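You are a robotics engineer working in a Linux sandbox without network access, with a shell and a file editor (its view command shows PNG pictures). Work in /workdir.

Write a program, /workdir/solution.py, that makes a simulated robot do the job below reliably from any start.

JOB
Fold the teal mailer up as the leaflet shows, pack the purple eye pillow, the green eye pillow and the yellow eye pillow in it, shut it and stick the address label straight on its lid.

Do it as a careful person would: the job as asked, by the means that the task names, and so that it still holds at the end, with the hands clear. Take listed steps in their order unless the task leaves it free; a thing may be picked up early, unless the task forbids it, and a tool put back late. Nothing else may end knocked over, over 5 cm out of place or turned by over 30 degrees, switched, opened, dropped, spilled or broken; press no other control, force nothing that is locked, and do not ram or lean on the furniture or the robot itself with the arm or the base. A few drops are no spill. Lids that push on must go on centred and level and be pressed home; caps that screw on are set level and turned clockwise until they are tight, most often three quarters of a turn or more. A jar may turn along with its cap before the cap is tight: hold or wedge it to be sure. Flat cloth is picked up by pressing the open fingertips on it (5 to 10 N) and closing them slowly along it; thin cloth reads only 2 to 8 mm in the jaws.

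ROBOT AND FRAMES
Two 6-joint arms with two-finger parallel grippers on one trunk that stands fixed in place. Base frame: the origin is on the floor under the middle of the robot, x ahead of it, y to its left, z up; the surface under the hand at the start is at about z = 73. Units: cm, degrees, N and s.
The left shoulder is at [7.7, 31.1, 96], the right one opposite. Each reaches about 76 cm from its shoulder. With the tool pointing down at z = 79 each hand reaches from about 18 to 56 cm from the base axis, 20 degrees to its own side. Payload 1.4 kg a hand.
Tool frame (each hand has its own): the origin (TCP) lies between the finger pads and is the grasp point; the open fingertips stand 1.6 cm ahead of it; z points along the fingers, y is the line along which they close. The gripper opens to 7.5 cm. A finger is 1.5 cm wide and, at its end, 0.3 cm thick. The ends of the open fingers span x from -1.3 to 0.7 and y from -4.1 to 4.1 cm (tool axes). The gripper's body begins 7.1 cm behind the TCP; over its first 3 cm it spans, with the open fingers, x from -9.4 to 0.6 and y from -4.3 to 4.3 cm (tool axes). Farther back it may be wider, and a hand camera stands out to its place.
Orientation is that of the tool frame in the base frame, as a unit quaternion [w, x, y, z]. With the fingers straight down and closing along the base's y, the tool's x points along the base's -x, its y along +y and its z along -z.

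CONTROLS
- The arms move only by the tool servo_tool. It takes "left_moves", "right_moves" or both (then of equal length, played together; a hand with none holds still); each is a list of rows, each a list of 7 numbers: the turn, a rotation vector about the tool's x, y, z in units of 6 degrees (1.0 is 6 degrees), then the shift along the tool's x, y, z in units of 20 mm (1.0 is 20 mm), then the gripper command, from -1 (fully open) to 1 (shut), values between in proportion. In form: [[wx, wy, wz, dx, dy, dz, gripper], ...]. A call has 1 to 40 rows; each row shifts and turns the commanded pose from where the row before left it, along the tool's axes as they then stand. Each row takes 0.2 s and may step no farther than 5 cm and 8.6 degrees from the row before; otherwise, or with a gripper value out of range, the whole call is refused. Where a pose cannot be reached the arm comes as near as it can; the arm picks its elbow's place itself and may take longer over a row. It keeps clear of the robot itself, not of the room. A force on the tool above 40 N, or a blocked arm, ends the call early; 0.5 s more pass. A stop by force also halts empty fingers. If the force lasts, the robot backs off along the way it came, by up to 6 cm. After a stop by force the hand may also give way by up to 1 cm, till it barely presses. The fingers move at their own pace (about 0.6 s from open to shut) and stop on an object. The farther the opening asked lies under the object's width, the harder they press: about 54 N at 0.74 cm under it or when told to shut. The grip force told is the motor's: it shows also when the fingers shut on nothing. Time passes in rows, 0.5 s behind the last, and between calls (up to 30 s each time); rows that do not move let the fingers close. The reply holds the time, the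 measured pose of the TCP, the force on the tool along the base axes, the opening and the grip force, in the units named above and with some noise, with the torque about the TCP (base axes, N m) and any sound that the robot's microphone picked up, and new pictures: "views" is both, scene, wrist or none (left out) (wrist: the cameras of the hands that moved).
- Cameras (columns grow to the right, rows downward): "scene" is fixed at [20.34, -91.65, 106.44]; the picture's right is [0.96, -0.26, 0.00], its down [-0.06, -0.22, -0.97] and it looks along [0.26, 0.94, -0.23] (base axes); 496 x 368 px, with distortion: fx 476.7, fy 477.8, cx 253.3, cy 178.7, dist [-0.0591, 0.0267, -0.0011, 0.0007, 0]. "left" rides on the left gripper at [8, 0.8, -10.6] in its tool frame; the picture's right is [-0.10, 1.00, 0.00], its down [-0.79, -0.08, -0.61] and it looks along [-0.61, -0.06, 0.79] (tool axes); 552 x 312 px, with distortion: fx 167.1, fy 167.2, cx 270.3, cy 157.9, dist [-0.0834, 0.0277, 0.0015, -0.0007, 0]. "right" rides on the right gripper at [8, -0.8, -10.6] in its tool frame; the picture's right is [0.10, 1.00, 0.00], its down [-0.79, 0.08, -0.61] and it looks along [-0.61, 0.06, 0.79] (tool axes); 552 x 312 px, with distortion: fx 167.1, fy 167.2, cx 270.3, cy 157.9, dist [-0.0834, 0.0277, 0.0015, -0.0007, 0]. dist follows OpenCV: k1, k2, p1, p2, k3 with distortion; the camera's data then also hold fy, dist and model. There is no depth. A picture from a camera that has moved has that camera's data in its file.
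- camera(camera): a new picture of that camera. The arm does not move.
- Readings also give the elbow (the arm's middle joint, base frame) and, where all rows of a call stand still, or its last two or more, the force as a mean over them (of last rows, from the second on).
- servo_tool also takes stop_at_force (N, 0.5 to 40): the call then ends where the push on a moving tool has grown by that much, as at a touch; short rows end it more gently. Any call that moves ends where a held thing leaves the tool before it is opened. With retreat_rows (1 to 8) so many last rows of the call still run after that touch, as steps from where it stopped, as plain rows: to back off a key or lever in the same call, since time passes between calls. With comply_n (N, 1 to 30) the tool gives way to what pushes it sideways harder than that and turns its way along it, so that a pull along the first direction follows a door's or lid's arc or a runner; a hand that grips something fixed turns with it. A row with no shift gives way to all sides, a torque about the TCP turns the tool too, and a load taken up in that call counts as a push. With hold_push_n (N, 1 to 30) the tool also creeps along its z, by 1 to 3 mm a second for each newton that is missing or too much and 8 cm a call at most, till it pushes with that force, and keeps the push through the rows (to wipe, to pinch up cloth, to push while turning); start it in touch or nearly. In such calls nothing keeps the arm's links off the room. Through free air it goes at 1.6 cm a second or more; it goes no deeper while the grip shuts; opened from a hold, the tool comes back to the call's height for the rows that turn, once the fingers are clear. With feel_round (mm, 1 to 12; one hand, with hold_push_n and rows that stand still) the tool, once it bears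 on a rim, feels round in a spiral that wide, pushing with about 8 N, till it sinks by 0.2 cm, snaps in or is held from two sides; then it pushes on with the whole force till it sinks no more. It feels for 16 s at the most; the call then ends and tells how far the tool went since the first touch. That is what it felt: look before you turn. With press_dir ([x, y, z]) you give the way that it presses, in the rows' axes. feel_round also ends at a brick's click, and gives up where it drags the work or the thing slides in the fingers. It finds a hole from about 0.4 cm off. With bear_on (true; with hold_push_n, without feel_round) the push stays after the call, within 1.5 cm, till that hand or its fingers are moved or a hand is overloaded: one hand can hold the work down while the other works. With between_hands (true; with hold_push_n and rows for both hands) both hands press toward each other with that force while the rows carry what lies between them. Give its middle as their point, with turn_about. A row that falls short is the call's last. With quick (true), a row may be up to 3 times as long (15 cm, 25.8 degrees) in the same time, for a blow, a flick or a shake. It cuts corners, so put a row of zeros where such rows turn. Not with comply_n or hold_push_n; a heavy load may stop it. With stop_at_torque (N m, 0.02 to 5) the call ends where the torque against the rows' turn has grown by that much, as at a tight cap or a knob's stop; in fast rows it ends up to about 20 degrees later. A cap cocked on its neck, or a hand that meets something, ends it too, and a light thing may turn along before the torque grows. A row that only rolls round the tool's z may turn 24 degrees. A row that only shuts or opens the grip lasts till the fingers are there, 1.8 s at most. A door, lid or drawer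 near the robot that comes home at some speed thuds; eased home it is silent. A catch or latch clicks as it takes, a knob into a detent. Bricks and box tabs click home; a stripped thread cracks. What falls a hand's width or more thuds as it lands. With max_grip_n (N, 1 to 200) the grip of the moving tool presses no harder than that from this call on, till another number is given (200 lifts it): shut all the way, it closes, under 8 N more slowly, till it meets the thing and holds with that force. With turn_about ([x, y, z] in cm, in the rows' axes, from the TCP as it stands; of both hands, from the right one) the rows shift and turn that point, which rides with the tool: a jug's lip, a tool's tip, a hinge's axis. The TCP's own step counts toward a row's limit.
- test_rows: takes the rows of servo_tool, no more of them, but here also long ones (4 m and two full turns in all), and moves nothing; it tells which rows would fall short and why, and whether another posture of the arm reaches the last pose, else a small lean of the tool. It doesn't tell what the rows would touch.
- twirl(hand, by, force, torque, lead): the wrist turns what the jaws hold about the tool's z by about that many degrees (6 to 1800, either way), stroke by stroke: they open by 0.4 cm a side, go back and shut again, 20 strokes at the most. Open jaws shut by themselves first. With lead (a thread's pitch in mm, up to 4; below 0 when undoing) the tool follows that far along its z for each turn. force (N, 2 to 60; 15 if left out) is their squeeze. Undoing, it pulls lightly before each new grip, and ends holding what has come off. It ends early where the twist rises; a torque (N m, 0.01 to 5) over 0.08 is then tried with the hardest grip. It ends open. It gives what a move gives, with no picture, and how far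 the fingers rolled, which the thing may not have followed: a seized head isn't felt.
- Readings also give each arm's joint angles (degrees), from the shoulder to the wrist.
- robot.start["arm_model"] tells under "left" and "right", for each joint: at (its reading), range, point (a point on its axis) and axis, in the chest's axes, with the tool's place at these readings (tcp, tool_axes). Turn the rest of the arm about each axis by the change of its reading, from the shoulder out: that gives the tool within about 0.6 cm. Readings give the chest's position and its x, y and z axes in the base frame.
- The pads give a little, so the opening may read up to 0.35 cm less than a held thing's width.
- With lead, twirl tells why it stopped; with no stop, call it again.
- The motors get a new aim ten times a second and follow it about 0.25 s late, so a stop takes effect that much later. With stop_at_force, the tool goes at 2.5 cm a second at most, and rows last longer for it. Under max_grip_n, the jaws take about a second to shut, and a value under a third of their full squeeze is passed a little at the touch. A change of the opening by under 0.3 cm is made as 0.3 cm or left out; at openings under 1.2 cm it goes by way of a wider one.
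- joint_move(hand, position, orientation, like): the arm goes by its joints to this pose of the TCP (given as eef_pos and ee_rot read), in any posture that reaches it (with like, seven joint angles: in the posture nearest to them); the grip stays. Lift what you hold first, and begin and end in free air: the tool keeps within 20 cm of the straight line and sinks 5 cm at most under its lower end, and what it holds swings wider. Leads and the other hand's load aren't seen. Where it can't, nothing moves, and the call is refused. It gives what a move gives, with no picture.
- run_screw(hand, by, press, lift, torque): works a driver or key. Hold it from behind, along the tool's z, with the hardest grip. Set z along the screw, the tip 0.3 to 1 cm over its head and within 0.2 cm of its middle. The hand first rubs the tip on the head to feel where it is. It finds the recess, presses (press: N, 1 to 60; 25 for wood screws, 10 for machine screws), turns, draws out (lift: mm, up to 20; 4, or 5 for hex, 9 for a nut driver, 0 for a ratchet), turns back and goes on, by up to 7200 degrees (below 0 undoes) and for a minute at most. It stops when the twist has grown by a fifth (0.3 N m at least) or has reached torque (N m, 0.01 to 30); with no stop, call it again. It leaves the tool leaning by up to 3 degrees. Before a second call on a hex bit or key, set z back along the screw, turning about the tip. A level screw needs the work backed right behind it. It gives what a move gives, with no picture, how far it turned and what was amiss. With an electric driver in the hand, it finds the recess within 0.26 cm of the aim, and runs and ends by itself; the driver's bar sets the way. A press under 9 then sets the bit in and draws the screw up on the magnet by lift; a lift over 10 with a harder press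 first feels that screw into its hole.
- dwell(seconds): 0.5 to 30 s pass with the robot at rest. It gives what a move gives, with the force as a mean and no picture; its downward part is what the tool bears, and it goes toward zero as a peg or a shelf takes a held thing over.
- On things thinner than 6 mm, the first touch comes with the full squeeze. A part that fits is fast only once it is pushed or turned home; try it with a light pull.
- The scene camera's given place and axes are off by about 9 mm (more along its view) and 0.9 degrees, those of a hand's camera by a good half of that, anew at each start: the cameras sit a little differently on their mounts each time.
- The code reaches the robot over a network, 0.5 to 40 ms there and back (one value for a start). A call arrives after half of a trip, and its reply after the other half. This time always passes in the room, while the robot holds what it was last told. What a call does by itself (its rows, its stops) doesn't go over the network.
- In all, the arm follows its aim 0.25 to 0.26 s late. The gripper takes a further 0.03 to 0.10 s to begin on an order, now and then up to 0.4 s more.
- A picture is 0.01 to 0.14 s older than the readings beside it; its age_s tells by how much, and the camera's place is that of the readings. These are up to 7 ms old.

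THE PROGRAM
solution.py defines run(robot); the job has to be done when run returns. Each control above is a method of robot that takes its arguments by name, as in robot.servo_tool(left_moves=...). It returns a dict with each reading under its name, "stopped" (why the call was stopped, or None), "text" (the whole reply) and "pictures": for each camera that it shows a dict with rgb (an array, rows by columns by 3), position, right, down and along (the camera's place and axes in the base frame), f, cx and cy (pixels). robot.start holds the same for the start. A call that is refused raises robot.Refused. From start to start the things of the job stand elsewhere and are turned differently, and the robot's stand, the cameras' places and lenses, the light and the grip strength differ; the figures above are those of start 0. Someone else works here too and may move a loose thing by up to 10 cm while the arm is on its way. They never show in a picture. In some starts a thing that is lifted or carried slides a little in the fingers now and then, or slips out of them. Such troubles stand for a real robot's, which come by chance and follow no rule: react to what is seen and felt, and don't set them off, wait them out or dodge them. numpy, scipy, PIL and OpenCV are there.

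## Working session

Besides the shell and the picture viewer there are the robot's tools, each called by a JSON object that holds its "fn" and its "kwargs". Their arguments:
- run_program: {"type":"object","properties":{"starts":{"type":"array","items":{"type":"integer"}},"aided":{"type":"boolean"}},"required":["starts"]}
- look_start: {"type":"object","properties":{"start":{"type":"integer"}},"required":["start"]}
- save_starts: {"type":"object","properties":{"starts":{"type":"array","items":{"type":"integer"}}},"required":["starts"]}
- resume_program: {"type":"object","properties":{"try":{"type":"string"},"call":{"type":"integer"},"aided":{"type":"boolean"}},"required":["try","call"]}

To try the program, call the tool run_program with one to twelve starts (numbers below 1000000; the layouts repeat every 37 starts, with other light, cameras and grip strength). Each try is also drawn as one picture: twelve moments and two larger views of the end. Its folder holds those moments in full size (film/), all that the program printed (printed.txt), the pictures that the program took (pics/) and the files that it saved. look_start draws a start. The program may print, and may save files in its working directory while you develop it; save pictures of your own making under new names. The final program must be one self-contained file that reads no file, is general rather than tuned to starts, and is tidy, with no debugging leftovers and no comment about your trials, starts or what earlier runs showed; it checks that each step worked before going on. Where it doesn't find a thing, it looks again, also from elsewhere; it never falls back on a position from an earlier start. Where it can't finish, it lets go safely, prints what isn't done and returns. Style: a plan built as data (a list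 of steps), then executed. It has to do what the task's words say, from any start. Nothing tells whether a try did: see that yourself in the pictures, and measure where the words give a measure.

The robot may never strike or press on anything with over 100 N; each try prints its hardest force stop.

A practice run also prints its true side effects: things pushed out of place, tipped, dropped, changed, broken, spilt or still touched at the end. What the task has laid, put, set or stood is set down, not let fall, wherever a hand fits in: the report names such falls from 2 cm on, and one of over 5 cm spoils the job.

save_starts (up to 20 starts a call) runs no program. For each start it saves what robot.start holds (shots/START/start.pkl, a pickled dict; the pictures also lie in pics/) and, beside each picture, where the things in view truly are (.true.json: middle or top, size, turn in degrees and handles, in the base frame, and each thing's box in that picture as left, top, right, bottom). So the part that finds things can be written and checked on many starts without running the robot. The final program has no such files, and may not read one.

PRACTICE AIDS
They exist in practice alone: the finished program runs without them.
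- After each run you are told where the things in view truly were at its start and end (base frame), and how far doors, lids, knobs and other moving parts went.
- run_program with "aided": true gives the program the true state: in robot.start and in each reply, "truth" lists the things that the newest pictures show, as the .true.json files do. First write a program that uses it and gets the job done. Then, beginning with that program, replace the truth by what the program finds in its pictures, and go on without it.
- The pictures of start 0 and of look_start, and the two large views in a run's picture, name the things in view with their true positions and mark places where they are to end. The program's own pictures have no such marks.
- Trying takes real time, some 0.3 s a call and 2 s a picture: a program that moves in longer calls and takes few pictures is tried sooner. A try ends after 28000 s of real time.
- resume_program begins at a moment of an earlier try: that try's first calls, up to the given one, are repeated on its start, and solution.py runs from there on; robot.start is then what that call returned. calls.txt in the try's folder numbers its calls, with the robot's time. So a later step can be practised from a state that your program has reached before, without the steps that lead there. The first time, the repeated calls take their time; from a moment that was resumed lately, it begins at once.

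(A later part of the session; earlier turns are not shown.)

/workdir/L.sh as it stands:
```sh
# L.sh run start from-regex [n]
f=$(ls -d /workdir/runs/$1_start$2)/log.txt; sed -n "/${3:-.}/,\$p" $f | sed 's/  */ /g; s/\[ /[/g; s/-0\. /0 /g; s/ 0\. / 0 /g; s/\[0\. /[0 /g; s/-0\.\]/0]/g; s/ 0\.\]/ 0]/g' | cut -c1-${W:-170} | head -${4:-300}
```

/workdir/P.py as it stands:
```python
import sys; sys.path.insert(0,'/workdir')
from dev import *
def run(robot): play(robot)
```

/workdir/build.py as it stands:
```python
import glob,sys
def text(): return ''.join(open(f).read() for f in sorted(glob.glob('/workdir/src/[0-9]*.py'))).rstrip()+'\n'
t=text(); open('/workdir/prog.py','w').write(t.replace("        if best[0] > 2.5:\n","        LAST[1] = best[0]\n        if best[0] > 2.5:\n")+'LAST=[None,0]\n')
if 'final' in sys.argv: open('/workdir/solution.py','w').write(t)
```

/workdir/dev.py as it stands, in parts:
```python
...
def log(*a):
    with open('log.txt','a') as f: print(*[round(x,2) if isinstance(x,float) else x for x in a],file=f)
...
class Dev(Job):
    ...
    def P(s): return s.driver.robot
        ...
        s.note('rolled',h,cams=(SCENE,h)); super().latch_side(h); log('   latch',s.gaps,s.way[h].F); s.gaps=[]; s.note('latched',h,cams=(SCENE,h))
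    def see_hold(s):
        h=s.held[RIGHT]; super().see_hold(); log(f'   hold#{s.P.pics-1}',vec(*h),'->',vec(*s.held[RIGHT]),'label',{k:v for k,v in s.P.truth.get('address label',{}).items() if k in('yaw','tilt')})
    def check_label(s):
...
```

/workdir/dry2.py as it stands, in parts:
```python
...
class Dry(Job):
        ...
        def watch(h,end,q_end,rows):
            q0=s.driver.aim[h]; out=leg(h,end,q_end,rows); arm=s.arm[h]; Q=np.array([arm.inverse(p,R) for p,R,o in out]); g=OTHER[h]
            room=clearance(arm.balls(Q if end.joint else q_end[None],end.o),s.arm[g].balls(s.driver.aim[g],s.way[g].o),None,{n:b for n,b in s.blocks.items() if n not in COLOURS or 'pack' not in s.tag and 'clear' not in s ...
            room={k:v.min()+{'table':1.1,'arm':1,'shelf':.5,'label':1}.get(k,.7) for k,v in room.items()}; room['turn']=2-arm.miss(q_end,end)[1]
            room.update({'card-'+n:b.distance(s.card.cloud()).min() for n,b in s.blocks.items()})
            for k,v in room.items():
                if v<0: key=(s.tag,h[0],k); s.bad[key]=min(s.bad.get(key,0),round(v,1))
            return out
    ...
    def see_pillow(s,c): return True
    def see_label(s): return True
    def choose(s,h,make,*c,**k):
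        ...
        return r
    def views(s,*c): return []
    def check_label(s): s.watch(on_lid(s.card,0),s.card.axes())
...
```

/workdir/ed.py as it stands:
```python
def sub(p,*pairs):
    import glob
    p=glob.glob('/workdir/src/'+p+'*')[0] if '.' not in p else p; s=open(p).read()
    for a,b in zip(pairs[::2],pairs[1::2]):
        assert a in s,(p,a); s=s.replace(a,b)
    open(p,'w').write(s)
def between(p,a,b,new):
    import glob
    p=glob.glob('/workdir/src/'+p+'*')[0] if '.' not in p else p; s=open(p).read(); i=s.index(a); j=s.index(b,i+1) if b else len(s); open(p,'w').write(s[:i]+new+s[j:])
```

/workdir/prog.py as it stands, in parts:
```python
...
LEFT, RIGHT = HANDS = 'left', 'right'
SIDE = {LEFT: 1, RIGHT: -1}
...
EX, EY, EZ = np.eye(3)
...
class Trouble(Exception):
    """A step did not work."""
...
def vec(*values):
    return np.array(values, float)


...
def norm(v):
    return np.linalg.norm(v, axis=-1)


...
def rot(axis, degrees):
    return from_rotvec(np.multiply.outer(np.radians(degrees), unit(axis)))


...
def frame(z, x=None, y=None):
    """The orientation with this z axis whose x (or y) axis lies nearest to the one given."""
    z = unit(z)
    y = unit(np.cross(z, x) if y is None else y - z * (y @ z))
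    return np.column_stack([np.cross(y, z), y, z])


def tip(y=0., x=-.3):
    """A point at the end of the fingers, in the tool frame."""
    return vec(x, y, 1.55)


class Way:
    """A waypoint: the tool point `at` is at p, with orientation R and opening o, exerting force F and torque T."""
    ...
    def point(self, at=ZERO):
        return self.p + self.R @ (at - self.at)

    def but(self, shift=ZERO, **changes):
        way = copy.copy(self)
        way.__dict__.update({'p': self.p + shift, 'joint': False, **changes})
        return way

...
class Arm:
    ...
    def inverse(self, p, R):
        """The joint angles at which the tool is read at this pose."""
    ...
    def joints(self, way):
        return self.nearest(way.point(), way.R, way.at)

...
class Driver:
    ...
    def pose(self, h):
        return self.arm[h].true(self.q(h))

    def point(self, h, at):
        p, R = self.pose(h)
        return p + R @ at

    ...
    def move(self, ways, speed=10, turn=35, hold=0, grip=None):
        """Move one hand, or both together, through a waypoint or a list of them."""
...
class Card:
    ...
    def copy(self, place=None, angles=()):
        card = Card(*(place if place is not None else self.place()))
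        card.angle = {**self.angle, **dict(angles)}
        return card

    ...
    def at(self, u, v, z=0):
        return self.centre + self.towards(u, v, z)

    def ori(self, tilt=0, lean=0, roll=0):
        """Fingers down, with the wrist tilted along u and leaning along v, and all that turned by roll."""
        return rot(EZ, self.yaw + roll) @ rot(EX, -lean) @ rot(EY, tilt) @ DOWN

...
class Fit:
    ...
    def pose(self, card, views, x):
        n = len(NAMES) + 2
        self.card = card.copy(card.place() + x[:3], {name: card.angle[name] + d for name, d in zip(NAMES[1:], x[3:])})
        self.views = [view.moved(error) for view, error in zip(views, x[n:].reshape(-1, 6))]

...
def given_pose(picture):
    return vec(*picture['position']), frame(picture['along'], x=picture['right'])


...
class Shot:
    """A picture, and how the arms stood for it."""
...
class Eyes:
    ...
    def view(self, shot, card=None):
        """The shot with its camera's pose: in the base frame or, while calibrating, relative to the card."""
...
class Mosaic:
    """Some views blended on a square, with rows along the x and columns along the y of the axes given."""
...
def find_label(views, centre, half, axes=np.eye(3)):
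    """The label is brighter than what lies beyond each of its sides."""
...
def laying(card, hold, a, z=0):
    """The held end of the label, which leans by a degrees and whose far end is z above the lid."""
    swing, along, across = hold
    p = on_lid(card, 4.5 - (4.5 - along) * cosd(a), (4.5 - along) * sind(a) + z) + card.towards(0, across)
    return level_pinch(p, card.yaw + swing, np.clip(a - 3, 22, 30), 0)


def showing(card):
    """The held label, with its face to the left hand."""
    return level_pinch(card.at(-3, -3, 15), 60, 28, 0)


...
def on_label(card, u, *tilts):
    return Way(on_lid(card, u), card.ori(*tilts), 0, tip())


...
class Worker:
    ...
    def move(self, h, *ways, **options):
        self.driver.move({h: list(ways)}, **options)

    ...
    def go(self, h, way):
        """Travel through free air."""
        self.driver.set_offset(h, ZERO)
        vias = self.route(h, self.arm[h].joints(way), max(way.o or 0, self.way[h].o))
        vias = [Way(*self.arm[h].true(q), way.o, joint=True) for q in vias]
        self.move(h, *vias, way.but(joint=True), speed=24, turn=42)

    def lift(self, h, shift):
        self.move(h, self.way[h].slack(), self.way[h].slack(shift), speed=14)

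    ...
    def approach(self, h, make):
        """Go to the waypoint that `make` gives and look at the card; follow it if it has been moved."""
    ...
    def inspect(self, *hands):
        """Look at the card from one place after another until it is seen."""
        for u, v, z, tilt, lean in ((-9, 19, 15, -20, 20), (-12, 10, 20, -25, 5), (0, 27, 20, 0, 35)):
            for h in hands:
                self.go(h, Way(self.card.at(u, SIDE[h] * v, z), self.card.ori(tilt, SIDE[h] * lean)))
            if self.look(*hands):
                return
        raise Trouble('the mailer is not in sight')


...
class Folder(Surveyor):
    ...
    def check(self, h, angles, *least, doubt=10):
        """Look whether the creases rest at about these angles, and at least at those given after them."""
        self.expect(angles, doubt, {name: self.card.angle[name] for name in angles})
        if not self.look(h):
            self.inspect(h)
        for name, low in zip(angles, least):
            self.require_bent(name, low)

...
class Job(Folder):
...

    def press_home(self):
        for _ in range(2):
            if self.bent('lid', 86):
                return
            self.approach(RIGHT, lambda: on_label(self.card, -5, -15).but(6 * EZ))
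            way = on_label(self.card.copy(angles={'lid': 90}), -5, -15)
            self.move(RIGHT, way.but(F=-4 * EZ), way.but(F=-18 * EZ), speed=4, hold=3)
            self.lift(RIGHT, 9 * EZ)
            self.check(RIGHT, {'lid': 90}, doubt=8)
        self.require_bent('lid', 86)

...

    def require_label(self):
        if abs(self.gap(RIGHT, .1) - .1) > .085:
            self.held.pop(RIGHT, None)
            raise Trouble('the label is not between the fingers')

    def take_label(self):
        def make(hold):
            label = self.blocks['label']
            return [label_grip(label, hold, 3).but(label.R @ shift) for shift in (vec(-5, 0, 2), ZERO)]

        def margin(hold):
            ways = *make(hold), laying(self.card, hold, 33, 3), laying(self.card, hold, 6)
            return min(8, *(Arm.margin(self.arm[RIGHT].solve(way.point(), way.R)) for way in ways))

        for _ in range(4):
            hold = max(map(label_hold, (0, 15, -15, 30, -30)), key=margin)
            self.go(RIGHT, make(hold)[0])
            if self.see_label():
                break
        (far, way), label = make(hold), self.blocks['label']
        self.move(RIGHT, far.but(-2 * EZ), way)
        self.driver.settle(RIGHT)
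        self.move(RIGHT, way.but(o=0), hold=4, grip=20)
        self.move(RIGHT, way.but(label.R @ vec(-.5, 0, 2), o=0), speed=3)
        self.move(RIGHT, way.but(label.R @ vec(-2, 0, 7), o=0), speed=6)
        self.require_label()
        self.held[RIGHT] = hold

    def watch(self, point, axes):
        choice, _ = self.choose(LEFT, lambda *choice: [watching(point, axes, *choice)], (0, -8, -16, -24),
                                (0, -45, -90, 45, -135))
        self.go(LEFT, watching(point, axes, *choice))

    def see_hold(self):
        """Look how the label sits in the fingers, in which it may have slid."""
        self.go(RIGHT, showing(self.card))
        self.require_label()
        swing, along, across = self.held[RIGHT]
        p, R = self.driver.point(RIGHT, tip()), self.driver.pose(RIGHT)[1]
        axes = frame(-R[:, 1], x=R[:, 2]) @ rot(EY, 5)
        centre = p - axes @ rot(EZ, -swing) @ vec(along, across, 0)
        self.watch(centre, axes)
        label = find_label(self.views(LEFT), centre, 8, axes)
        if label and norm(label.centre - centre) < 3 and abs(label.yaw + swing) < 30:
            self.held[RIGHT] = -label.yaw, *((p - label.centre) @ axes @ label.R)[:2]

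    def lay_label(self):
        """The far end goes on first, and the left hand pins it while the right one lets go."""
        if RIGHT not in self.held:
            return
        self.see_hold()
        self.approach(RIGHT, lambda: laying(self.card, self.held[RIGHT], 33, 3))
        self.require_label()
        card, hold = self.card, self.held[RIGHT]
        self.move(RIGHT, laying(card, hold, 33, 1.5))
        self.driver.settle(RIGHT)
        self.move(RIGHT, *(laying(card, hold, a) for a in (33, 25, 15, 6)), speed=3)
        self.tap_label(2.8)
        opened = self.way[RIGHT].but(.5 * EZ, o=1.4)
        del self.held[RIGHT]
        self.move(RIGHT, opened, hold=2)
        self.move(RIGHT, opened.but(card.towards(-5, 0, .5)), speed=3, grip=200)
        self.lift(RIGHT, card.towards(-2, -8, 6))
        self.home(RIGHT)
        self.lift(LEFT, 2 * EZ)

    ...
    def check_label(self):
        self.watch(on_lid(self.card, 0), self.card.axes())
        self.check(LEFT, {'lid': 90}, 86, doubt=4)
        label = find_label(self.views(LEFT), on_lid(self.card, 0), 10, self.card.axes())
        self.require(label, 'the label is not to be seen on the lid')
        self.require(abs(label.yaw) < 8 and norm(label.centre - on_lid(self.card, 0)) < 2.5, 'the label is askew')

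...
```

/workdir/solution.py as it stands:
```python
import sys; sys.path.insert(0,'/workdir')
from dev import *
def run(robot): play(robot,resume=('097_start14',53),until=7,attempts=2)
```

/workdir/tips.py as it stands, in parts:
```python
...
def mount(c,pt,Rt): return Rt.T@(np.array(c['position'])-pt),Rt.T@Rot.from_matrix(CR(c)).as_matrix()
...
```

```bash
cd /workdir; for s in 3 9 7; do echo == $s; sh L.sh 097 $s ' 13.0 ' 40 | cut -c1-230; done; echo; cat runs/096_start5/log.txt | cut -c1-230; cat labtrack.py crop.py
```

```text
== 3
[583] t=872 13.0 press_home
 look#171 r 477/8 [46.4 2.4 12.2] lid=91(86) tuck=89(82) Lw=103(90) 
 look#173 r 518/9 [46.4 2.4 12.2] lid=91 tuck=89(83) Lw=103(90) 
[590] t=881 13.1 home left
[591] t=885 14.0 take_label
 label#175 True [48.5 -39.3 80.5] -2 err [0.1 0.5 0 ] 1
 TROUBLE the label is not between the fingers [0.01]
 note#176 trouble None None Lw=103 Rt=85 Ri=94
 RECOVER
 look#179 lr 720/25 [46.3 2.4 12.3] lid=91 
[605] t=904 14.0 take_label
 label#182 False [50.2 -42.5 80.5] -7 err [9.5 -1.2 1.1] 41
 label#183 False [50.1 -42.5 80.5] -15 err [7.4 1.4 1.6] 23
 label#184 False [50.4 -42.4 80.5] -6 err [7.7 0.8 1.4] 40
 label#185 False [50. -42.3 80.5] 17 err [7.2 1.7 1.5] 56
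 gaps [0.03]
[617] t=928 15.0 lay_label
 hold#186 [0 -3.2 0 ] -> [0 -3.2 0 ] label {'yaw': -52.0, 'tilt': 35}
 look#187 r 351/31 [46.3 2.3 12. ] err [0 -0.3 -0.5] lid=91 tuck=89(84) Lw=103(90) Rw=94(90) 
 gaps [0.03, 0.03]
[635] t=957 15.1 press_label
[641] t=965 15.2 check_label
 look#189 l 293/18 [46.4 2.3 12.2] err [0 -0.3 -0.3] lid=91 tuck=89(84) Rw=94(90) 
 LABEL#191 None true (array([-22.7, -28.6, 10.2]), np.float64(77.3), 90, [84.7, 94.8])
 TROUBLE the label is not to be seen on the lid []
 note#192 trouble [46.4 2.6 12.4] 0 lid=91 tuck=89 Rt=85 Ri=94 Rw=94
 RECOVER
 look#195 lr 736/23 [46.3 2.5 12.4] lid=91(86) 
[653] t=973 15.0 lay_label
[653] t=973 15.1 press_label
[659] t=984 15.2 check_label
 look#198 l 359/15 [46.3 2.4 12.2] lid=91(86) tuck=89(81) 
 LABEL#200 (array([-7.3, -18.6, 0 ]), np.float64(-25.0)) true (array([-8.1, -15.6, 5. ]), np.float64(79.2), 105, [79.9, 90.3])
 TROUBLE the label is askew []
 note#201 trouble None None lid=91 tuck=89 Rt=85 Ri=94
 RECOVER
 look#204 lr 730/30 [46.4 2.4 12.3] lid=91(86) Li=91(84) 
[671] t=991 15.0 lay_label
[671] t=991 15.1 press_label
[677] t=1002 15.2 check_label
== 9
[563] t=823 13.0 press_home
 look#170 r 509/13 [45.6 0.4 11.9] lid=91(87) tuck=89(84) Lw=101(90) Ri=100(66) 
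 look#172 r 512/12 [45.6 0.4 11.9] lid=91(87) tuck=89(84) Lw=101(90) Ri=100(66) 
[570] t=833 13.1 home left
[571] t=837 14.0 take_label
 label#174 True [50.5 -43.4 80.5] 30 err [0 0.6 0 ] 1
 TROUBLE the label is not between the fingers [0.01]
 note#175 trouble None None Lw=101 Rt=80
 RECOVER
 look#178 lr 758/17 [45.6 0.4 12. ] lid=91(86) Ri=100(67) 
[587] t=857 14.0 take_label
 label#181 False [53.6 -45.1 80.5] 32 err [12.1 1.5 2.5] 53
 label#182 True [53.5 -45.3 80.5] 36 err [8.8 3.4 2.9] -88
 TROUBLE the label is not between the fingers [0.01]
 note#183 trouble None None lid=91 Rt=80 Ri=100
 RECOVER
 look#186 lr 771/23 [45.6 0.4 11.9] lid=91(86) Ri=100(68) 
[604] t=879 14.0 take_label
 label#189 False [53.8 -44.9 80.5] 27 err [7.3 3.5 2.5] 18
 label#190 True [53.6 -45.2 80.5] 29 err [7.3 2.4 2.7] 18
 TROUBLE the label is not between the fingers [0.01]
 note#191 trouble None None lid=91 Rt=80 Ri=100
GAVE UP 1096 s real
== 7

[630] t=937 12.0 bend_tuck
   look#0 r  281/32 [46.4  2.5 11.6] err [-0.1 -0.   0.2]  lid=25 tuck=46(52) Lw=104(91) Ri=103(89) Rw=94 off [-0.1  0.  -0.3]
[643] t=959 12.1 lower_lid
   look#2 r  260/71 [46.3  2.6 12.3] err [-0.   0.   0.9]  lid=49 tuck=113 Lw=103(91) Ri=103(89) Rw=94 
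   look#4 r  306/31 [46.2  2.5 12.2] err [-0.1  0.   0.8]  lid=62 tuck=112 Lw=103(91) Ri=103(89) Rw=94 
   look#6 r  301/38 [46.3  2.5 12.3] err [-0.1 -0.  -0. ]  lid=74 tuck=110 Lw=103(91) Ri=103(89) Rw=94 
[651] t=963 12.2 press_lid
   look#8 r  403/18 [44.4  2.2 12.3] err [-0.2  0.1 -0.1]  lid=91 tuck=89 Lw=103(90) Ri=103(89) Rw=94(90) 
[659] t=972 13.0 press_home
[659] t=972 13.1 home left
[660] t=976 14.0 take_label
   label#10 True [ 53.1 -31.9  80.5] 10 err [-0.2  0.1  0. ] -1
   gaps [0.03]
[668] t=989 15.0 lay_label
   look#11 r  395/29 [44.4  2.2 12.2] err [-0.2  0.1 -0.2]  lid=91 tuck=89 Lw=103(90) Ri=103(89) Rw=94(90) 
   hold#13 [ 0.  -3.2  0. ] -> [ 0.  -3.2  0. ] label {'yaw': -76.0, 'tilt': 37}
   look#14 l  336/17 [44.5  2.  12.4] err [-0.1 -0.1  0. ]  lid=91 tuck=89 Ri=103(89) Rw=94(90) 
   gaps [0.03]
[686] t=1016 15.1 press_label
[692] t=1024 15.2 check_label
   look#16 l  427/18 [44.5  2.1 12.5] err [-0.1 -0.   0.1]  lid=91 tuck=89 Ri=103(89) Rw=94(90) 
   LABEL#18 (array([ 0.7, -0.5,  0. ]), np.float64(1.0)) true (array([ 0.3, -0.1, -0.3]), np.float64(0.9), 2, [79.4, 79.8])
[696] t=1027 16.0 home left right
   note#19 end [44.6  2.1 12.4] 0 Rt=76
[699] END t=1032 117 s real
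import sys,pickle,glob; sys.path.insert(0,'/workdir')
from dev import *
d=sys.argv[1]; c=vec(*map(float,sys.argv[2:5])); T=[]
for f in sorted(glob.glob(f'/workdir/runs/{d}/look*.pkl')):
    for v in pickle.load(open(f,'rb'))['views']:
        v=unpack(v)
        if v.shows(c[None])[0] and norm(v.p-c)<45:
            x,y=v.project(c[None])[0]; r=int(12*v.focus[0]/norm(v.p-c)); im=cv2.getRectSubPix(v.rgb,(2*r,2*r),(float(x),float(y))); im=cv2.resize(np.uint8(np.clip(im,0,255))[...,::-1],(150,150)); cv2.putText(im,f[-7:-4],(3,14),0,.5,(0,255,255),1); T.append(im)
T+=[T[0]*0]*(-len(T)%8); cv2.imwrite('/workdir/v/a.png',np.vstack([np.hstack(T[i:i+8]) for i in range(0,len(T),8)]))
"""crop.py RUN_startS scale cols idx... (idx as in log.txt: look#/note#)"""
import cv2,numpy as np,sys,glob
d='/workdir/runs/'+sys.argv[1].replace('_','_start') if 'start' not in sys.argv[1] else '/workdir/runs/'+sys.argv[1]
fs=sorted(glob.glob(d+'/pics/*.png'),key=lambda f:int(f.split('/')[-1].split('_')[0])); fs=[f for f in fs if not f.split('/')[-1].startswith('000')]; fs=fs[1:] if 'scene' in fs[0] and 'scene' in fs[1] else fs; k=float(sys.argv[2]); cols=int(sys.argv[3]); T=[]
for n in sys.argv[4:]:
    f=fs[int(n)]; im=cv2.imread(f)
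    if 'scene' in f: im=im[70:330,80:410]
    else: im=cv2.resize(im[:,78:474],(330,260),interpolation=cv2.INTER_AREA)
    im=cv2.resize(im,None,fx=k,fy=k,interpolation=cv2.INTER_CUBIC); cv2.putText(im,n+f.split('_')[-1][0],(5,18),0,.6,(0,255,255),2); T.append(im)
T+=[T[0]*0]*(-len(T)%cols); cv2.imwrite('/workdir/v/a.png',np.vstack([np.hstack(T[i:i+cols]) for i in range(0,len(T),cols)]))
```

```bash
cd /workdir; python3 - <<'E'
import cv2,glob,numpy as np
def pic(d,n):
    fs=sorted(glob.glob(f'runs/{d}/pics/*.png'),key=lambda f:int(f.split('/')[-1].split('_')[0])); fs=[f for f in fs if not f.split('/')[-1].startswith('000')]; fs=fs[1:] if 'scene' in fs[0] and 'scene' in fs[1] else fs
    im=cv2.imread(fs[n]); im=cv2.resize(im,(552,312)); cv2.putText(im,d+' '+str(n)+fs[n].split('_')[-1][0],(5,18),0,.6,(0,255,255),2); return im
T=[pic('097_start3',175),pic('097_start3',178),pic('097_start3',186),pic('096_start5',10),pic('096_start5',11),pic('096_start5',13),pic('097_start9',177),pic('097_start3',189),pic('096_start5',18)]
cv2.imwrite('v/a.png',np.vstack([np.hstack(T[i:i+3]) for i in range(0,9,3)]))
E
```

```text
(no output)
```

View /workdir/v/a.png

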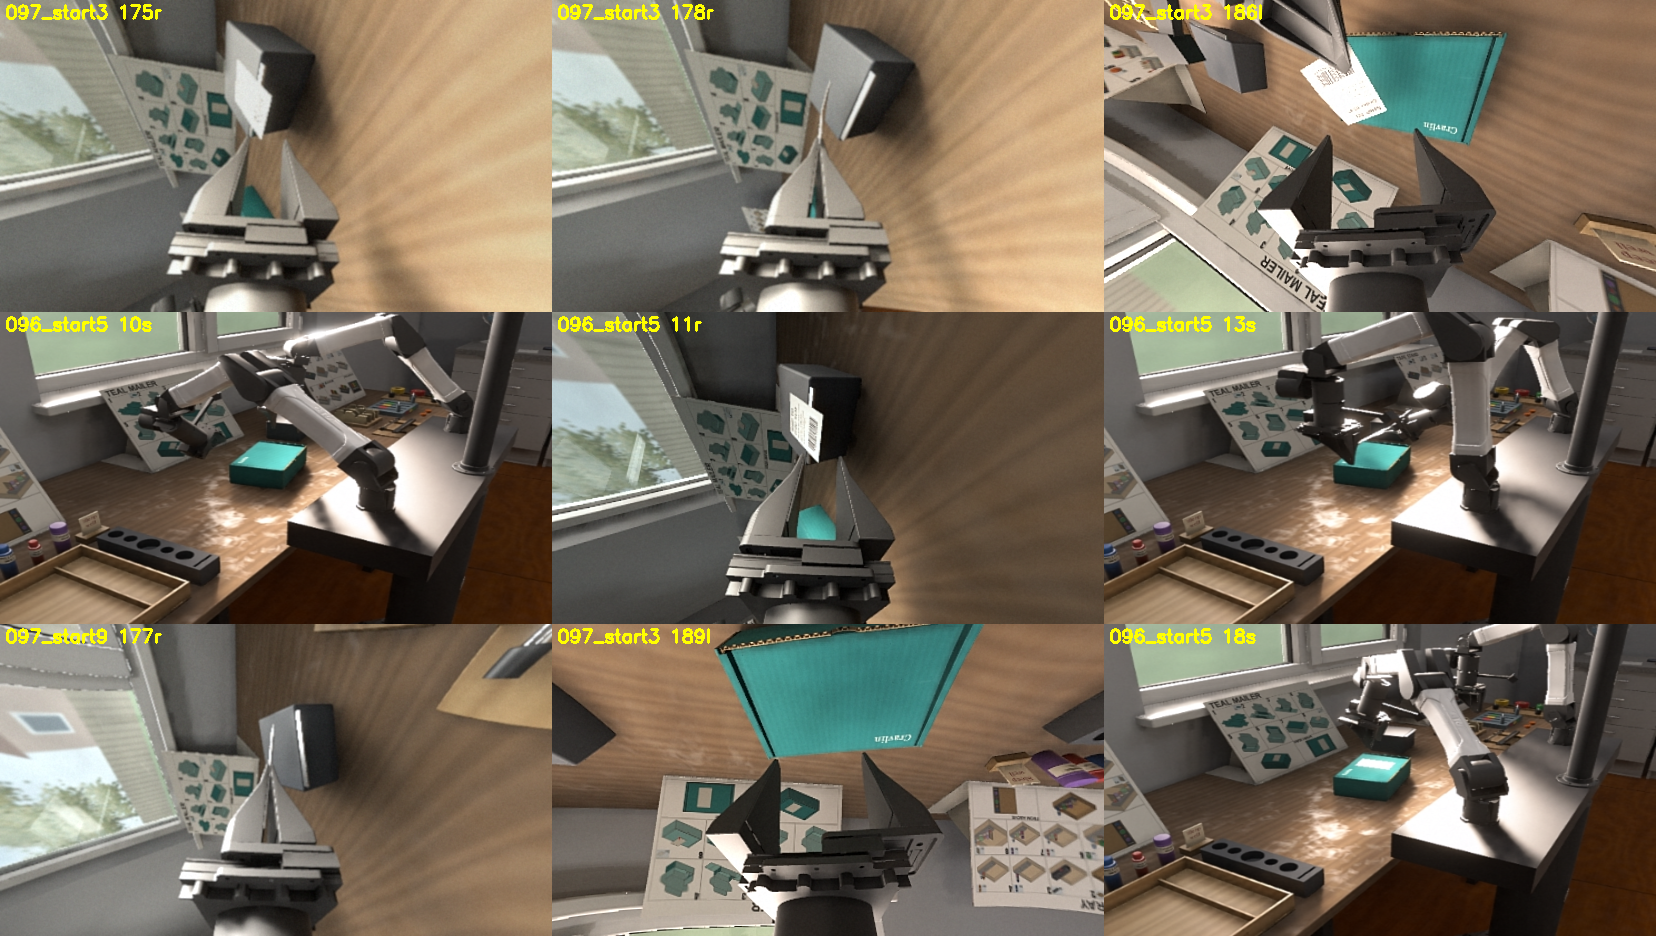

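```bash
cd /workdir; cat src/5*; grep -n "class View" -A48 src/4*
```

```text
# ---------------------------------------------------------------- the cameras

SCENE = 'scene'
UNKNOWNS = {'card': slice(0, 3), LEFT: slice(3, 33), RIGHT: slice(33, 63), SCENE: slice(63, 69)}
MOUNT_SPREAD = np.repeat([.5, .35], 3)
PRIOR = np.r_[3, 3, 6, ERROR_SPREAD, MOUNT_SPREAD, ERROR_SPREAD, MOUNT_SPREAD, [.8] * 3, [.7] * 3]
WOBBLE = {LEFT: pose_spread(.1, .28), RIGHT: pose_spread(.1, .28), SCENE: pose_spread(.02, .02)}


def given_pose(picture):
    return vec(*picture['position']), frame(picture['along'], x=picture['right'])


def pose_change(start, end):
    return np.r_[end[0] - start[0], np.degrees(to_rotvec(end[1] @ start[1].T))]


class Shot:
    """A picture, and how the arms stood for it."""

    def __init__(self, driver, camera, picture):
        self.camera, self.picture = camera, picture
        self.stand = {h: (driver.q(h), driver.opening(h)) for h in HANDS}


class Eyes:
    """Knows where the cameras truly are. It learns that, and the errors of the arms, from shots of the flat card."""

    def __init__(self, driver):
        self.driver, self.mount = driver, {}
        for h in HANDS:
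            (p, R), (eye, axes) = driver.reading(h), given_pose(driver.robot.start['pictures'][h])
            self.mount[h] = (eye - p) @ R, R.T @ axes
        self.reset()

    def reset(self):
        self.errors, self.covariance = np.zeros(len(PRIOR)), np.diag(PRIOR ** 2)

    def shoot(self, camera):
        return Shot(self.driver, camera, self.driver.robot.camera(camera=camera)['pictures'][camera])

    def pose(self, shot, errors):
        e = errors[UNKNOWNS[shot.camera]]
        if shot.camera == SCENE:
            (p, R), (offset, turn) = given_pose(shot.picture), (ZERO, np.eye(3))
        else:
            p, R = self.driver.arm[shot.camera].true(shot.stand[shot.camera][0], e[:-6])
            offset, turn = self.mount[shot.camera]
        return p + R @ (offset + e[-6:-3]), R @ from_rotvec(np.radians(e[-3:])) @ turn

    def pose_to_card(self, shot, errors, card):
        """The camera's pose with the card's own error moved over to it."""
        (p, R), back = self.pose(shot, errors), rot(EZ, -errors[2])
        return card.centre + back @ (p - card.centre - vec(*errors[:2], 0)), back @ R

    def slopes(self, shot, pose):
        """A pose that depends on the errors, and its derivatives."""
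        now, H = pose(self.errors), np.zeros((6, len(PRIOR)))
        for i in np.r_[UNKNOWNS['card'], UNKNOWNS[shot.camera]]:
            H[:, i] = pose_change(now, pose(self.errors + .01 * np.eye(len(PRIOR))[i])) * 100
        return now, H

    def view(self, shot, card=None):
        """The shot with its camera's pose: in the base frame or, while calibrating, relative to the card."""
        now, H = self.slopes(shot, lambda e: self.pose_to_card(shot, e, card) if card else self.pose(shot, e))
        balls = []
        for h, (q, opening) in shot.stand.items():
            balls.append(self.driver.arm[h].balls(q, opening)[:2])
            if h == shot.camera:
                p, R = self.driver.arm[h].true(q)
                centres = (balls[-1][0] - p) @ R - self.mount[h][0] - self.errors[UNKNOWNS[h]][-6:-3]
                balls[-1] = now[0] + centres @ self.mount[h][1] @ now[1].T, balls[-1][1]
        balls = [np.concatenate(column) for column in zip(*balls)]
        stretched = 1 if shot.camera == SCENE else ramp(shot.stand[shot.camera][0][2], 25, 12, 55, 1)
        return View(shot.picture, *now, H @ self.covariance @ H.T + stretched * WOBBLE[shot.camera], balls)

    def measure(self, shot, card):
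        """Where a shot was taken from, going by the card's edges, and how much that tells; None if none are seen."""
        fit = Fit(card, [self.view(shot, card)], card_spread(.001, .001))
        told = fit.information[-6:, -6:]
        told = np.linalg.solve(np.eye(6) + told @ WOBBLE[shot.camera], told)
        return (shot, (fit.views[0].p, fit.views[0].R), told) if fit.matched > 25 and fit.share > .6 else None

    def solve(self, measures, card, rounds):
        """Update the errors from these measures; gives how far each of them is off, in squared spreads."""
        for _ in range(rounds):
            told_all, pull, misses = np.diag(PRIOR ** -2), -self.errors / PRIOR ** 2, []
            for shot, seen, told in measures:
                now, H = self.slopes(shot, lambda e: self.pose_to_card(shot, e, card))
                miss = pose_change(now, seen)
                misses.append(miss @ told @ miss)
                weight = 1 / max(1, misses[-1] / 20) ** 2 if rounds > 1 else 1
                told_all, pull = told_all + weight * H.T @ told @ H, pull + weight * H.T @ told @ miss
            self.covariance = np.linalg.inv(told_all)
            self.errors = self.errors + self.covariance @ pull
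        for h in HANDS:
            self.driver.recalibrate(h, self.errors[UNKNOWNS[h]][:-6])
        return vec(*misses)

    def calibrate(self, shots, card):
        """Gives the card's place and, for each shot, whether it agrees with the others."""
        self.reset()
        measures = []
        for shot in shots:
            measures += filter(None, [self.measure(shot, card)])
            self.solve(measures, card, 1)
        self.solve(measures, card, 3)
        measures = list(filter(None, (self.measure(shot, card) for shot in shots)))
        agreeing = [m[0] for m, miss in zip(measures, self.solve(measures, card, 3)) if miss < 30]
        card, self.errors[:3] = card.copy(card.place() + self.errors[:3]), 0
        known = self.covariance[:, :3]
        self.covariance = self.covariance - known @ np.linalg.solve(known[:3], known.T)
        return card, [shot in agreeing for shot in shots]


16:class View:
17-    """A picture, its camera's pose, the covariance of that pose and the balls of the robot that may hide things."""
18-
19-    def __init__(self, picture, p, R, covariance, balls):
20-        self.rgb = cv2.GaussianBlur(np.float32(picture['rgb']), (0, 0), .5)
21-        self.focus, self.middle = vec(picture['f'], picture['fy']), vec(picture['cx'], picture['cy'])
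22-        self.distortion, self.size = vec(*picture['dist']), vec(*self.rgb.shape[1::-1])
23-        self.p, self.R, self.covariance, self.balls = p, R, covariance, balls
24-        self.coarse = None
25-
26-    def moved(self, error):
27-        view = copy.copy(self)
28-        view.p, view.R = self.p + error[:3], from_rotvec(np.radians(error[3:])) @ self.R
29-        view.coarse = None
30-        return view
31-
32-    def project(self, points):
33-        X = (points - self.p) @ self.R
34-        x, y = np.moveaxis(X[..., :2] / np.maximum(X[..., 2:], .01), -1, 0)
35-        r, (k1, k2, p1, p2, k3) = np.minimum(x * x + y * y, 6), self.distortion
36-        scale = 1 + r * (k1 + r * (k2 + r * k3))
37-        return np.stack([x * scale + 2 * p1 * x * y + p2 * (r + 2 * x * x),
38-                         y * scale + p1 * (r + 2 * y * y) + 2 * p2 * x * y], -1) * self.focus + self.middle
39-
40-    def rays(self, pixels):
41-        plane = (np.reshape(pixels, (-1, 1, 2)) - self.middle) / self.focus
42-        plane = cv2.undistortPointsIter(plane, np.eye(3), self.distortion, None, None, (3, 40, 1e-9))[:, 0]
43-        return unit(np.c_[plane, np.ones(len(plane))]) @ self.R.T
44-
45-    def hidden(self, rays, distance):
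46-        """Whether the robot stands in these rays before that distance."""
47-        centres, radii, distance = self.balls[0] - self.p, self.balls[1] + .4, np.reshape(distance, (-1, 1))
48-        along = rays @ centres.T
49-        near = (along > 0) & (norm(centres) ** 2 - along ** 2 < radii ** 2) & (norm(centres) > radii + 2.5)
50-        at_shelf = self.p + rays * np.maximum((83.4 - self.p[2]) / np.minimum(rays[:, 2:], -1e-3), 0)
51-        return (near & (along - radii < distance)).any(1) | (at_shelf[:, 0] < 17.5) & (abs(at_shelf[:, 1]) < 42)
52-
53-    def shows(self, points):
54-        pixels = self.project(points)
55-        inside = ((pixels > 4) & (pixels < self.size - 5)).all(-1) & ((points - self.p) @ self.R[:, 2] > 4)
56-        inside[inside] = ~self.hidden(unit(points[inside] - self.p), norm(points[inside] - self.p))
57-        return inside
58-
59-    def evidence(self):
60-        """A coarse fan of rays, each with +1 if it shows teal, -1 if it shows something else, 0 if unknown."""
61-        if self.coarse is None:
62-            step = 3 if self.focus[0] > 250 else 4
63-            pixels = np.mgrid[2:self.size[0] - 2:step, 2:self.size[1] - 2:step].transpose(1, 2, 0)
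64-            rgb, rays = sample(self.rgb, pixels).reshape(-1, 3), self.rays(pixels)
```

```bash
cd /workdir; cat > lt.py <<'E'
from sv import *
def load(d,state,n):
    D=pickle.load(open(f'/workdir/runs/{d}/state{state:04d}.pkl','rb'))[0]; job=Dev.__new__(Dev); job.__dict__=D; eyes=job.eyes
    fs=sorted(glob.glob(f'runs/{d}/pics/*.png'),key=lambda f:int(f.split('/')[-1].split('_')[0])); fs=[f for f in fs if not f.split('/')[-1].startswith('000')]; fs=fs[1:] if 'scene' in fs[0] and 'scene' in fs[1] else fs
    while 'left' not in fs[n]: n+=1
    f=fs[n]; pic=json.load(open(f[:-3]+'json')); pic['rgb']=np.array(Image.open(f).convert('RGB')); s=Shot.__new__(Shot); s.camera,s.picture=LEFT,pic
    e,A=given_pose(pic); R=A@eyes.mount[LEFT][1].T
    s.stand={RIGHT:(job.arm[RIGHT].joints(showing(job.card)),0),LEFT:(job.arm[LEFT].inverse(e-R@eyes.mount[LEFT][0],R),7.5)}
    return job,eyes.view(s)
T=[]
for d,st,n in(('097_start3',617,186),('096_start5',668,14)):
    job,v=load(d,st,n); w=showing(job.card); p,R=w.p,w.R; swing,along,across=job.held[RIGHT]
    axes = frame(-R[:, 1], x=R[:, 2]) @ rot(EY, 5); centre = p - axes @ rot(EZ, -swing) @ vec(along, across, 0)
    m=Mosaic([v],centre,10,.06,axes); im=np.uint8(np.clip(np.exp(m.light)-10,0,255))[::-1,::-1,::-1].copy(); cv2.circle(im,(im.shape[0]//2,)*2,3,(0,0,255),-1)
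    L=find_label([v],centre,8,axes); print(d,axes[:,2],(v.p-centre)@axes,L and ((L.centre-centre)@axes,L.yaw))
    T.append(np.hstack([im,cv2.resize(np.uint8(v.rgb[...,::-1]),(590,im.shape[0]))]))
cv2.imwrite('v/a.png',np.vstack(T))
E
python3 lt.py
```

```text
097_start3 [0.3 0.5 0.8] [-7.   7.2 17.2] (array([-2.3, -2.7,  0. ]), np.float64(-22.0))
096_start5 [0.3 0.5 0.8] [-17.3   1.2   4.7] (array([-0.4, -2.5,  0. ]), np.float64(-21.0))
```

View /workdir/v/a.png

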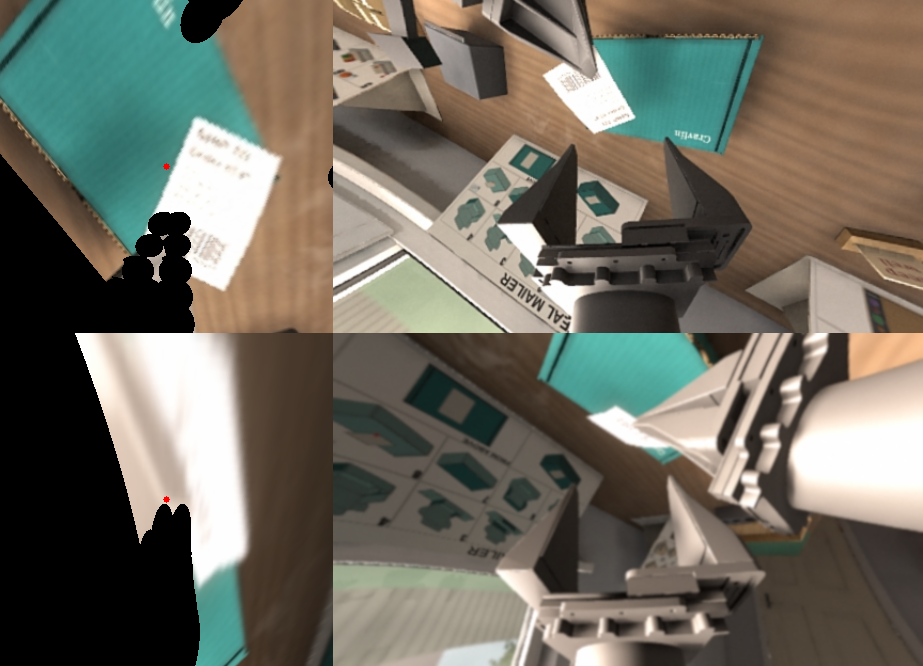

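```bash
cd /workdir; PYTHONPATH=. python3 - <<'E'
from ed import *
between('8c','    def require_label','    def take_label','')
sub('8c','''        self.require_label()
        self.held[RIGHT] = hold
''','''        self.held[RIGHT] = hold
        if not self.see_hold():
            self.go(RIGHT, far.but(3 * EZ, o=0))
            if find_label(self.views(RIGHT), label.centre, 5):
                del self.held[RIGHT]
                raise Trouble('the label has stayed on its feeder')
''')
between('8c','    def see_hold','    def lay_label','''    def see_hold(self):
        """Look how the label sits in the fingers, in which it may have slid; tells whether it was seen there."""
        self.go(RIGHT, showing(self.card))
        swing, along, across = self.held[RIGHT]
        p, R = self.driver.point(RIGHT, tip()), self.driver.pose(RIGHT)[1]
        axes = frame(-R[:, 1], x=R[:, 2]) @ rot(EY, 5)
        centre = p - axes @ rot(EZ, -swing) @ vec(along, across, 0)
        self.watch(centre, axes)
        label = find_label(self.views(LEFT), centre, 8, axes)
        seen = label and norm(label.centre - centre) < 4.5 and abs(label.yaw + swing) < 40
        if seen:
            self.held[RIGHT] = -label.yaw, *((p - label.centre) @ axes @ label.R)[:2]
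        return seen

''')
sub('8c','''        self.see_hold()
        self.approach(RIGHT, lambda: laying(self.card, self.held[RIGHT], 33, 3))
        self.require_label()
''','''        self.approach(RIGHT, lambda: laying(self.card, self.held[RIGHT], 33, 3))
''',"self.check(LEFT, {'lid': 90}, 86, doubt=4)","self.check(LEFT, {'lid': 90}, 82, doubt=4)")
between('8c','    def press_home','    def see_label','''    def press_home(self):
        self.approach(RIGHT, lambda: on_label(self.card, -5, -15).but(6 * EZ))
        way = on_label(self.card.copy(angles={'lid': 90}), -5, -15)
        self.move(RIGHT, way.but(F=-4 * EZ), way.but(F=-18 * EZ), speed=4, hold=3)
        self.lift(RIGHT, 9 * EZ)
        self.check(RIGHT, {'lid': 90}, 82, doubt=8)

''')
sub('dev.py',"h=s.held[RIGHT]; super().see_hold(); log(f'   hold#{s.P.pics-1}',","h=s.held[RIGHT]; ok=super().see_hold(); log(f'   hold#{s.P.pics-1}',bool(ok),","if k in('yaw','tilt')})","if k in('yaw','tilt')}); return ok")
sub('dry2.py',"    def views(s,*c)","    def see_hold(s): super().see_hold(); return True\n    def views(s,*c)")
E
python3 build.py; sh S.sh 097 | cut -c1-200; cat S.sh L.sh
```

```text
== start10
[279] t=429 6.7 lock_side right
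 STOP row 13 (right hand): the held thing left the tool; the comm of 13
 STOP row 11 (right hand): the held thing left the tool; the comm of 13
 TROUBLE the right side wall does not lock []
[388] t=564 6.7 lock_side right
 force[425] right [-2. 0. 30.]
 force[426] right [-2. -3. 31.]
 STOP row 6 (right hand): the held thing left the tool; the comma of 6
 !! heard: click, click
 STOP row 4 (right hand): the arm was blocked; the commanded pose of 4
 TROUBLE row 4 (right hand): the arm was blocked; the commanded pose is now the measured one [1.1, 1.1]
[505] t=720 6.7 lock_side right
 force[580] right [ 1. -0. 32.]
 force[581] right [ 1. -0. 32.]
 TROUBLE the right side wall does not lock []
GAVE UP 1142 s real
== start11
[116] t=195 3.1 raise_back
 STOP row 6 (left hand): the held thing left the tool; the comman of 12
[288] t=453 6.7 lock_side right
 TROUBLE the right side wall does not lock []
[408] t=602 6.7 lock_side right
 TROUBLE the right side wall does not lock []
[511] t=736 6.7 lock_side right
 force[576] right [-3. -4. 30.]
 TROUBLE the right side wall does not lock []
GAVE UP 1169 s real
== start13
[103] t=172 3.0 prise left left wing
 STOP row 7 (left hand): the arm was blocked (hand on something o of 7
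 TROUBLE row 7 (left hand): the arm was blocked (hand on something outside); the commanded pose is now the measured one []
[123] t=188 3.0 prise left left wing
 STOP row 7 (left hand): the arm was blocked (hand on something o of 7
 TROUBLE row 7 (left hand): the arm was blocked (hand on something outside); the commanded pose is now the measured one []
[141] t=203 3.0 prise left left wing
 STOP row 7 (left hand): the arm was blocked (hand on something o of 7
 TROUBLE row 7 (left hand): the arm was blocked (hand on something outside); the commanded pose is now the measured one []
GAVE UP 243 s real
== start14
[129] t=206 3.1 raise_back
 STOP row 8 (left hand): the held thing left the tool; the comman of 12
[297] t=450 6.7 lock_side right
 TROUBLE the right side wall does not lock []
[386] t=555 6.7 lock_side right
 TROUBLE the right side wall does not lock []
[461] t=643 6.4 hold_ears
 STOP row 4 (left hand): the force on the tool passed its limit a of 4
 TROUBLE row 4 (left hand):  40 N
GAVE UP 874 s real
== start16
[52] t=78 1.0 clear_pillows
 STOP row 1 (left hand): the held thing left the tool; the comman of 1
 TROUBLE the purple pillow keeps getting away []
 !! right hand out of reach, approached as far as the arm can: row 12 (row 12: the arm would meet the robot's body; short by 1.0 c
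 TROUBLE a pose is out of reach []
 !! right hand out of reach, approached as far as the arm can: row 1 (row 1: the arm would meet the robot's body; short by 0.8 cm 
 TROUBLE a pose is out of reach []
GAVE UP 168 s real
== start17
[83] t=154 2.0 prise right right inner
 TROUBLE the right inner panel stands at 1 degrees []
[144] t=212 2.0 prise right right inner
 TROUBLE the right inner panel stands at 1 degrees []
[204] t=269 2.0 prise right right inner
 TROUBLE the right inner panel stands at 1 degrees []
GAVE UP 370 s real
== start3
[248] t=395 6.7 lock_side right
 STOP row 13 (right hand): the held thing left the tool; the comm of 13
 STOP row 4 (right hand): the held thing left the tool; the comma of 6
 TROUBLE the right side wall does not lock []
[369] t=549 6.7 lock_side right
 STOP row 13 (right hand): the held thing left the tool; the comm of 13
 !! heard: click, click
[412] t=608 7.4 lock_side left
 !! heard: click, click
[591] t=885 14.0 take_label
 TROUBLE the label is not between the fingers [0.01]
[641] t=965 15.2 check_label
 TROUBLE the label is not to be seen on the lid []
[659] t=984 15.2 check_label
 TROUBLE the label is askew []
[677] t=1002 15.2 check_label
 TROUBLE the lid panel stands at 86 degrees []
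GAVE UP 1399 s real
== start4
[103] t=179 2.1 lay_straight
 TROUBLE the mailer has not followed the hand [0.22, 0.2]
[274] t=425 6.7 lock_side right
 STOP row 13 (right hand): the held thing left the tool; the comm of 13
 STOP row 4 (right hand): the arm was blocked; the commanded pose of 4
 TROUBLE row 4 (right hand): the arm was blocked; the commanded pose is now the measured one [1.34, 0.84]
 TROUBLE the mailer is not in sight [1.34, 0.84]
 TROUBLE the mailer is not in sight [1.34, 0.84]
GAVE UP 691 s real
== start7
[273] t=430 6.7 lock_side right
 TROUBLE the right side wall does not lock []
[368] t=550 6.7 lock_side right
 TROUBLE the right side wall does not lock []
[456] t=658 6.7 lock_side right
 TROUBLE the right side wall does not lock []
GAVE UP 984 s real
== start9
[332] t=494 6.7 lock_side right
 STOP row 6 (right hand): the held thing left the tool; the comma of 6
 STOP row 4 (right hand): the arm was blocked; the commanded pose of 4
 !! heard: click, click
 TROUBLE row 4 (right hand): the arm was blocked; the commanded pose is now the measured one [0.92, 0.92]
[383] t=554 7.4 lock_side left
 !! heard: click, click
[571] t=837 14.0 take_label
 TROUBLE the label is not between the fingers [0.01]
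[587] t=857 14.0 take_label
 TROUBLE the label is not between the fingers [0.01]
[604] t=879 14.0 take_label
 TROUBLE the label is not between the fingers [0.01]
GAVE UP 1096 s real
# S.sh run : one line per start + troubles
for d in /workdir/runs/$1_start*; do echo "== ${d##*_}"; grep -E "^\[|TROUBLE|STOP|GAVE|Error|!!|force\[|short" $d/log.txt | awk '/^\[/{last=$0; if($0~/END/)print; next} {if(last!=""){print last; last=""} print}' | sed 's/  */ /g; s/ (the readings.*//; s/the force on the tool passed its limit at//; s/stopped in //' | cut -c1-${W:-130}; done
# L.sh run start from-regex [n]
f=$(ls -d /workdir/runs/$1_start$2)/log.txt; sed -n "/${3:-.}/,\$p" $f | sed 's/  */ /g; s/\[ /[/g; s/-0\. /0 /g; s/ 0\. / 0 /g; s/\[0\. /[0 /g; s/-0\.\]/0]/g; s/ 0\.\]/ 0]/g' | cut -c1-${W:-170} | head -${4:-300}
```

```bash
cd /workdir; W=260 sh L.sh 097 16 . 40
```

```text
[0] t=0 0.0 survey
 card [31.4 -3.6 -29. ] true [31.7 -3.7 -29. ] {'purple': (25, 25, 70), 'green': (38, 28, -61), 'yellow': (54, 24, -52), 'label': (50, -39, -25), 'feeder': (54, -40, -25), 'leaflet': (75, -2, 0), 'foam': (32, 42, 0)}
[52] t=78 0.1 choose_sites
 sites {'flat': [32.5, 0.0, 8.0], 'front': [41.0, -8.0, 0.0], 'right': [39.5, -4.0, 0.0], 'left': [39.5, -4.0, 0.0], 'pack': [39.5, -4.0, 0.0], 'lid': [48.0, 0.0, 0.0], 'shut': [45.0, 2.0, 8.0]}
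[52] t=78 1.0 clear_pillows
 pillow#26 purple True [25.1 25.2 73.9] 72 err [0.1 -0.5 0 ] 1 tilt 0
 STOP stopped in row 1 (left hand): the held thing left the tool; the comman of 1
 carried purple [25.1 25.2 73.4] -> [50. 40. 73.4] False [5.12, 5.12, 3.83]
 pillow#31 purple False [47.5 52.9 73.9] -84 err [0.2 12.8 -1.8] -64 tilt 90
 pillow#32 purple False [49.1 40.2 73.9] -91 err [1.8 0.1 -1.8] -71 tilt 90
 pillow#33 purple False [47.4 53.5 73.9] -89 err [0.1 13.3 -1.8] -69 tilt 90
 TROUBLE the purple pillow keeps getting away []
 note#34 trouble [31.4 -3.6 -29. ] 0 
 RECOVER
 !! right hand out of reach, approached as far as the arm can: row 12 (row 12: the arm would meet the robot's body; short by 1.0 cm an
 TROUBLE a pose is out of reach []
 note#37 trouble [31.4 -3.6 -29. ] 0 
 RECOVER
 !! right hand out of reach, approached as far as the arm can: row 1 (row 1: the arm would meet the robot's body; short by 0.8 cm and 
 TROUBLE a pose is out of reach []
 note#40 trouble [31.4 -3.6 -29. ] 0 
GAVE UP 168 s real
```

```bash
cd /workdir; PYTHONPATH=. python3 - <<'E'
from ed import *
sub('7b',"self.go(h, Way(self.card.at(u, SIDE[h] * v, z), self.card.ori(tilt, SIDE[h] * lean)))","""place = np.maximum(self.card.at(u, SIDE[h] * v, z), (29, -50, 0))
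                self.go(h, Way(place, self.card.ori(tilt, SIDE[h] * lean)))""")
E
python3 build.py; python3 dry2.py 16 | cut -c1-300; cp P.py solution.py
```

```text
16 562s 282c 93p 11cpu 32,-8,8 41,-6,0 39,-2,0 41,-6,0 [39 28]>[44 31]90 [54 24]>[52 31]90 ([0, -45], np.float64(0.2)) ([0, 0], np.float64(0.2)) | take_label r label -1.9
```

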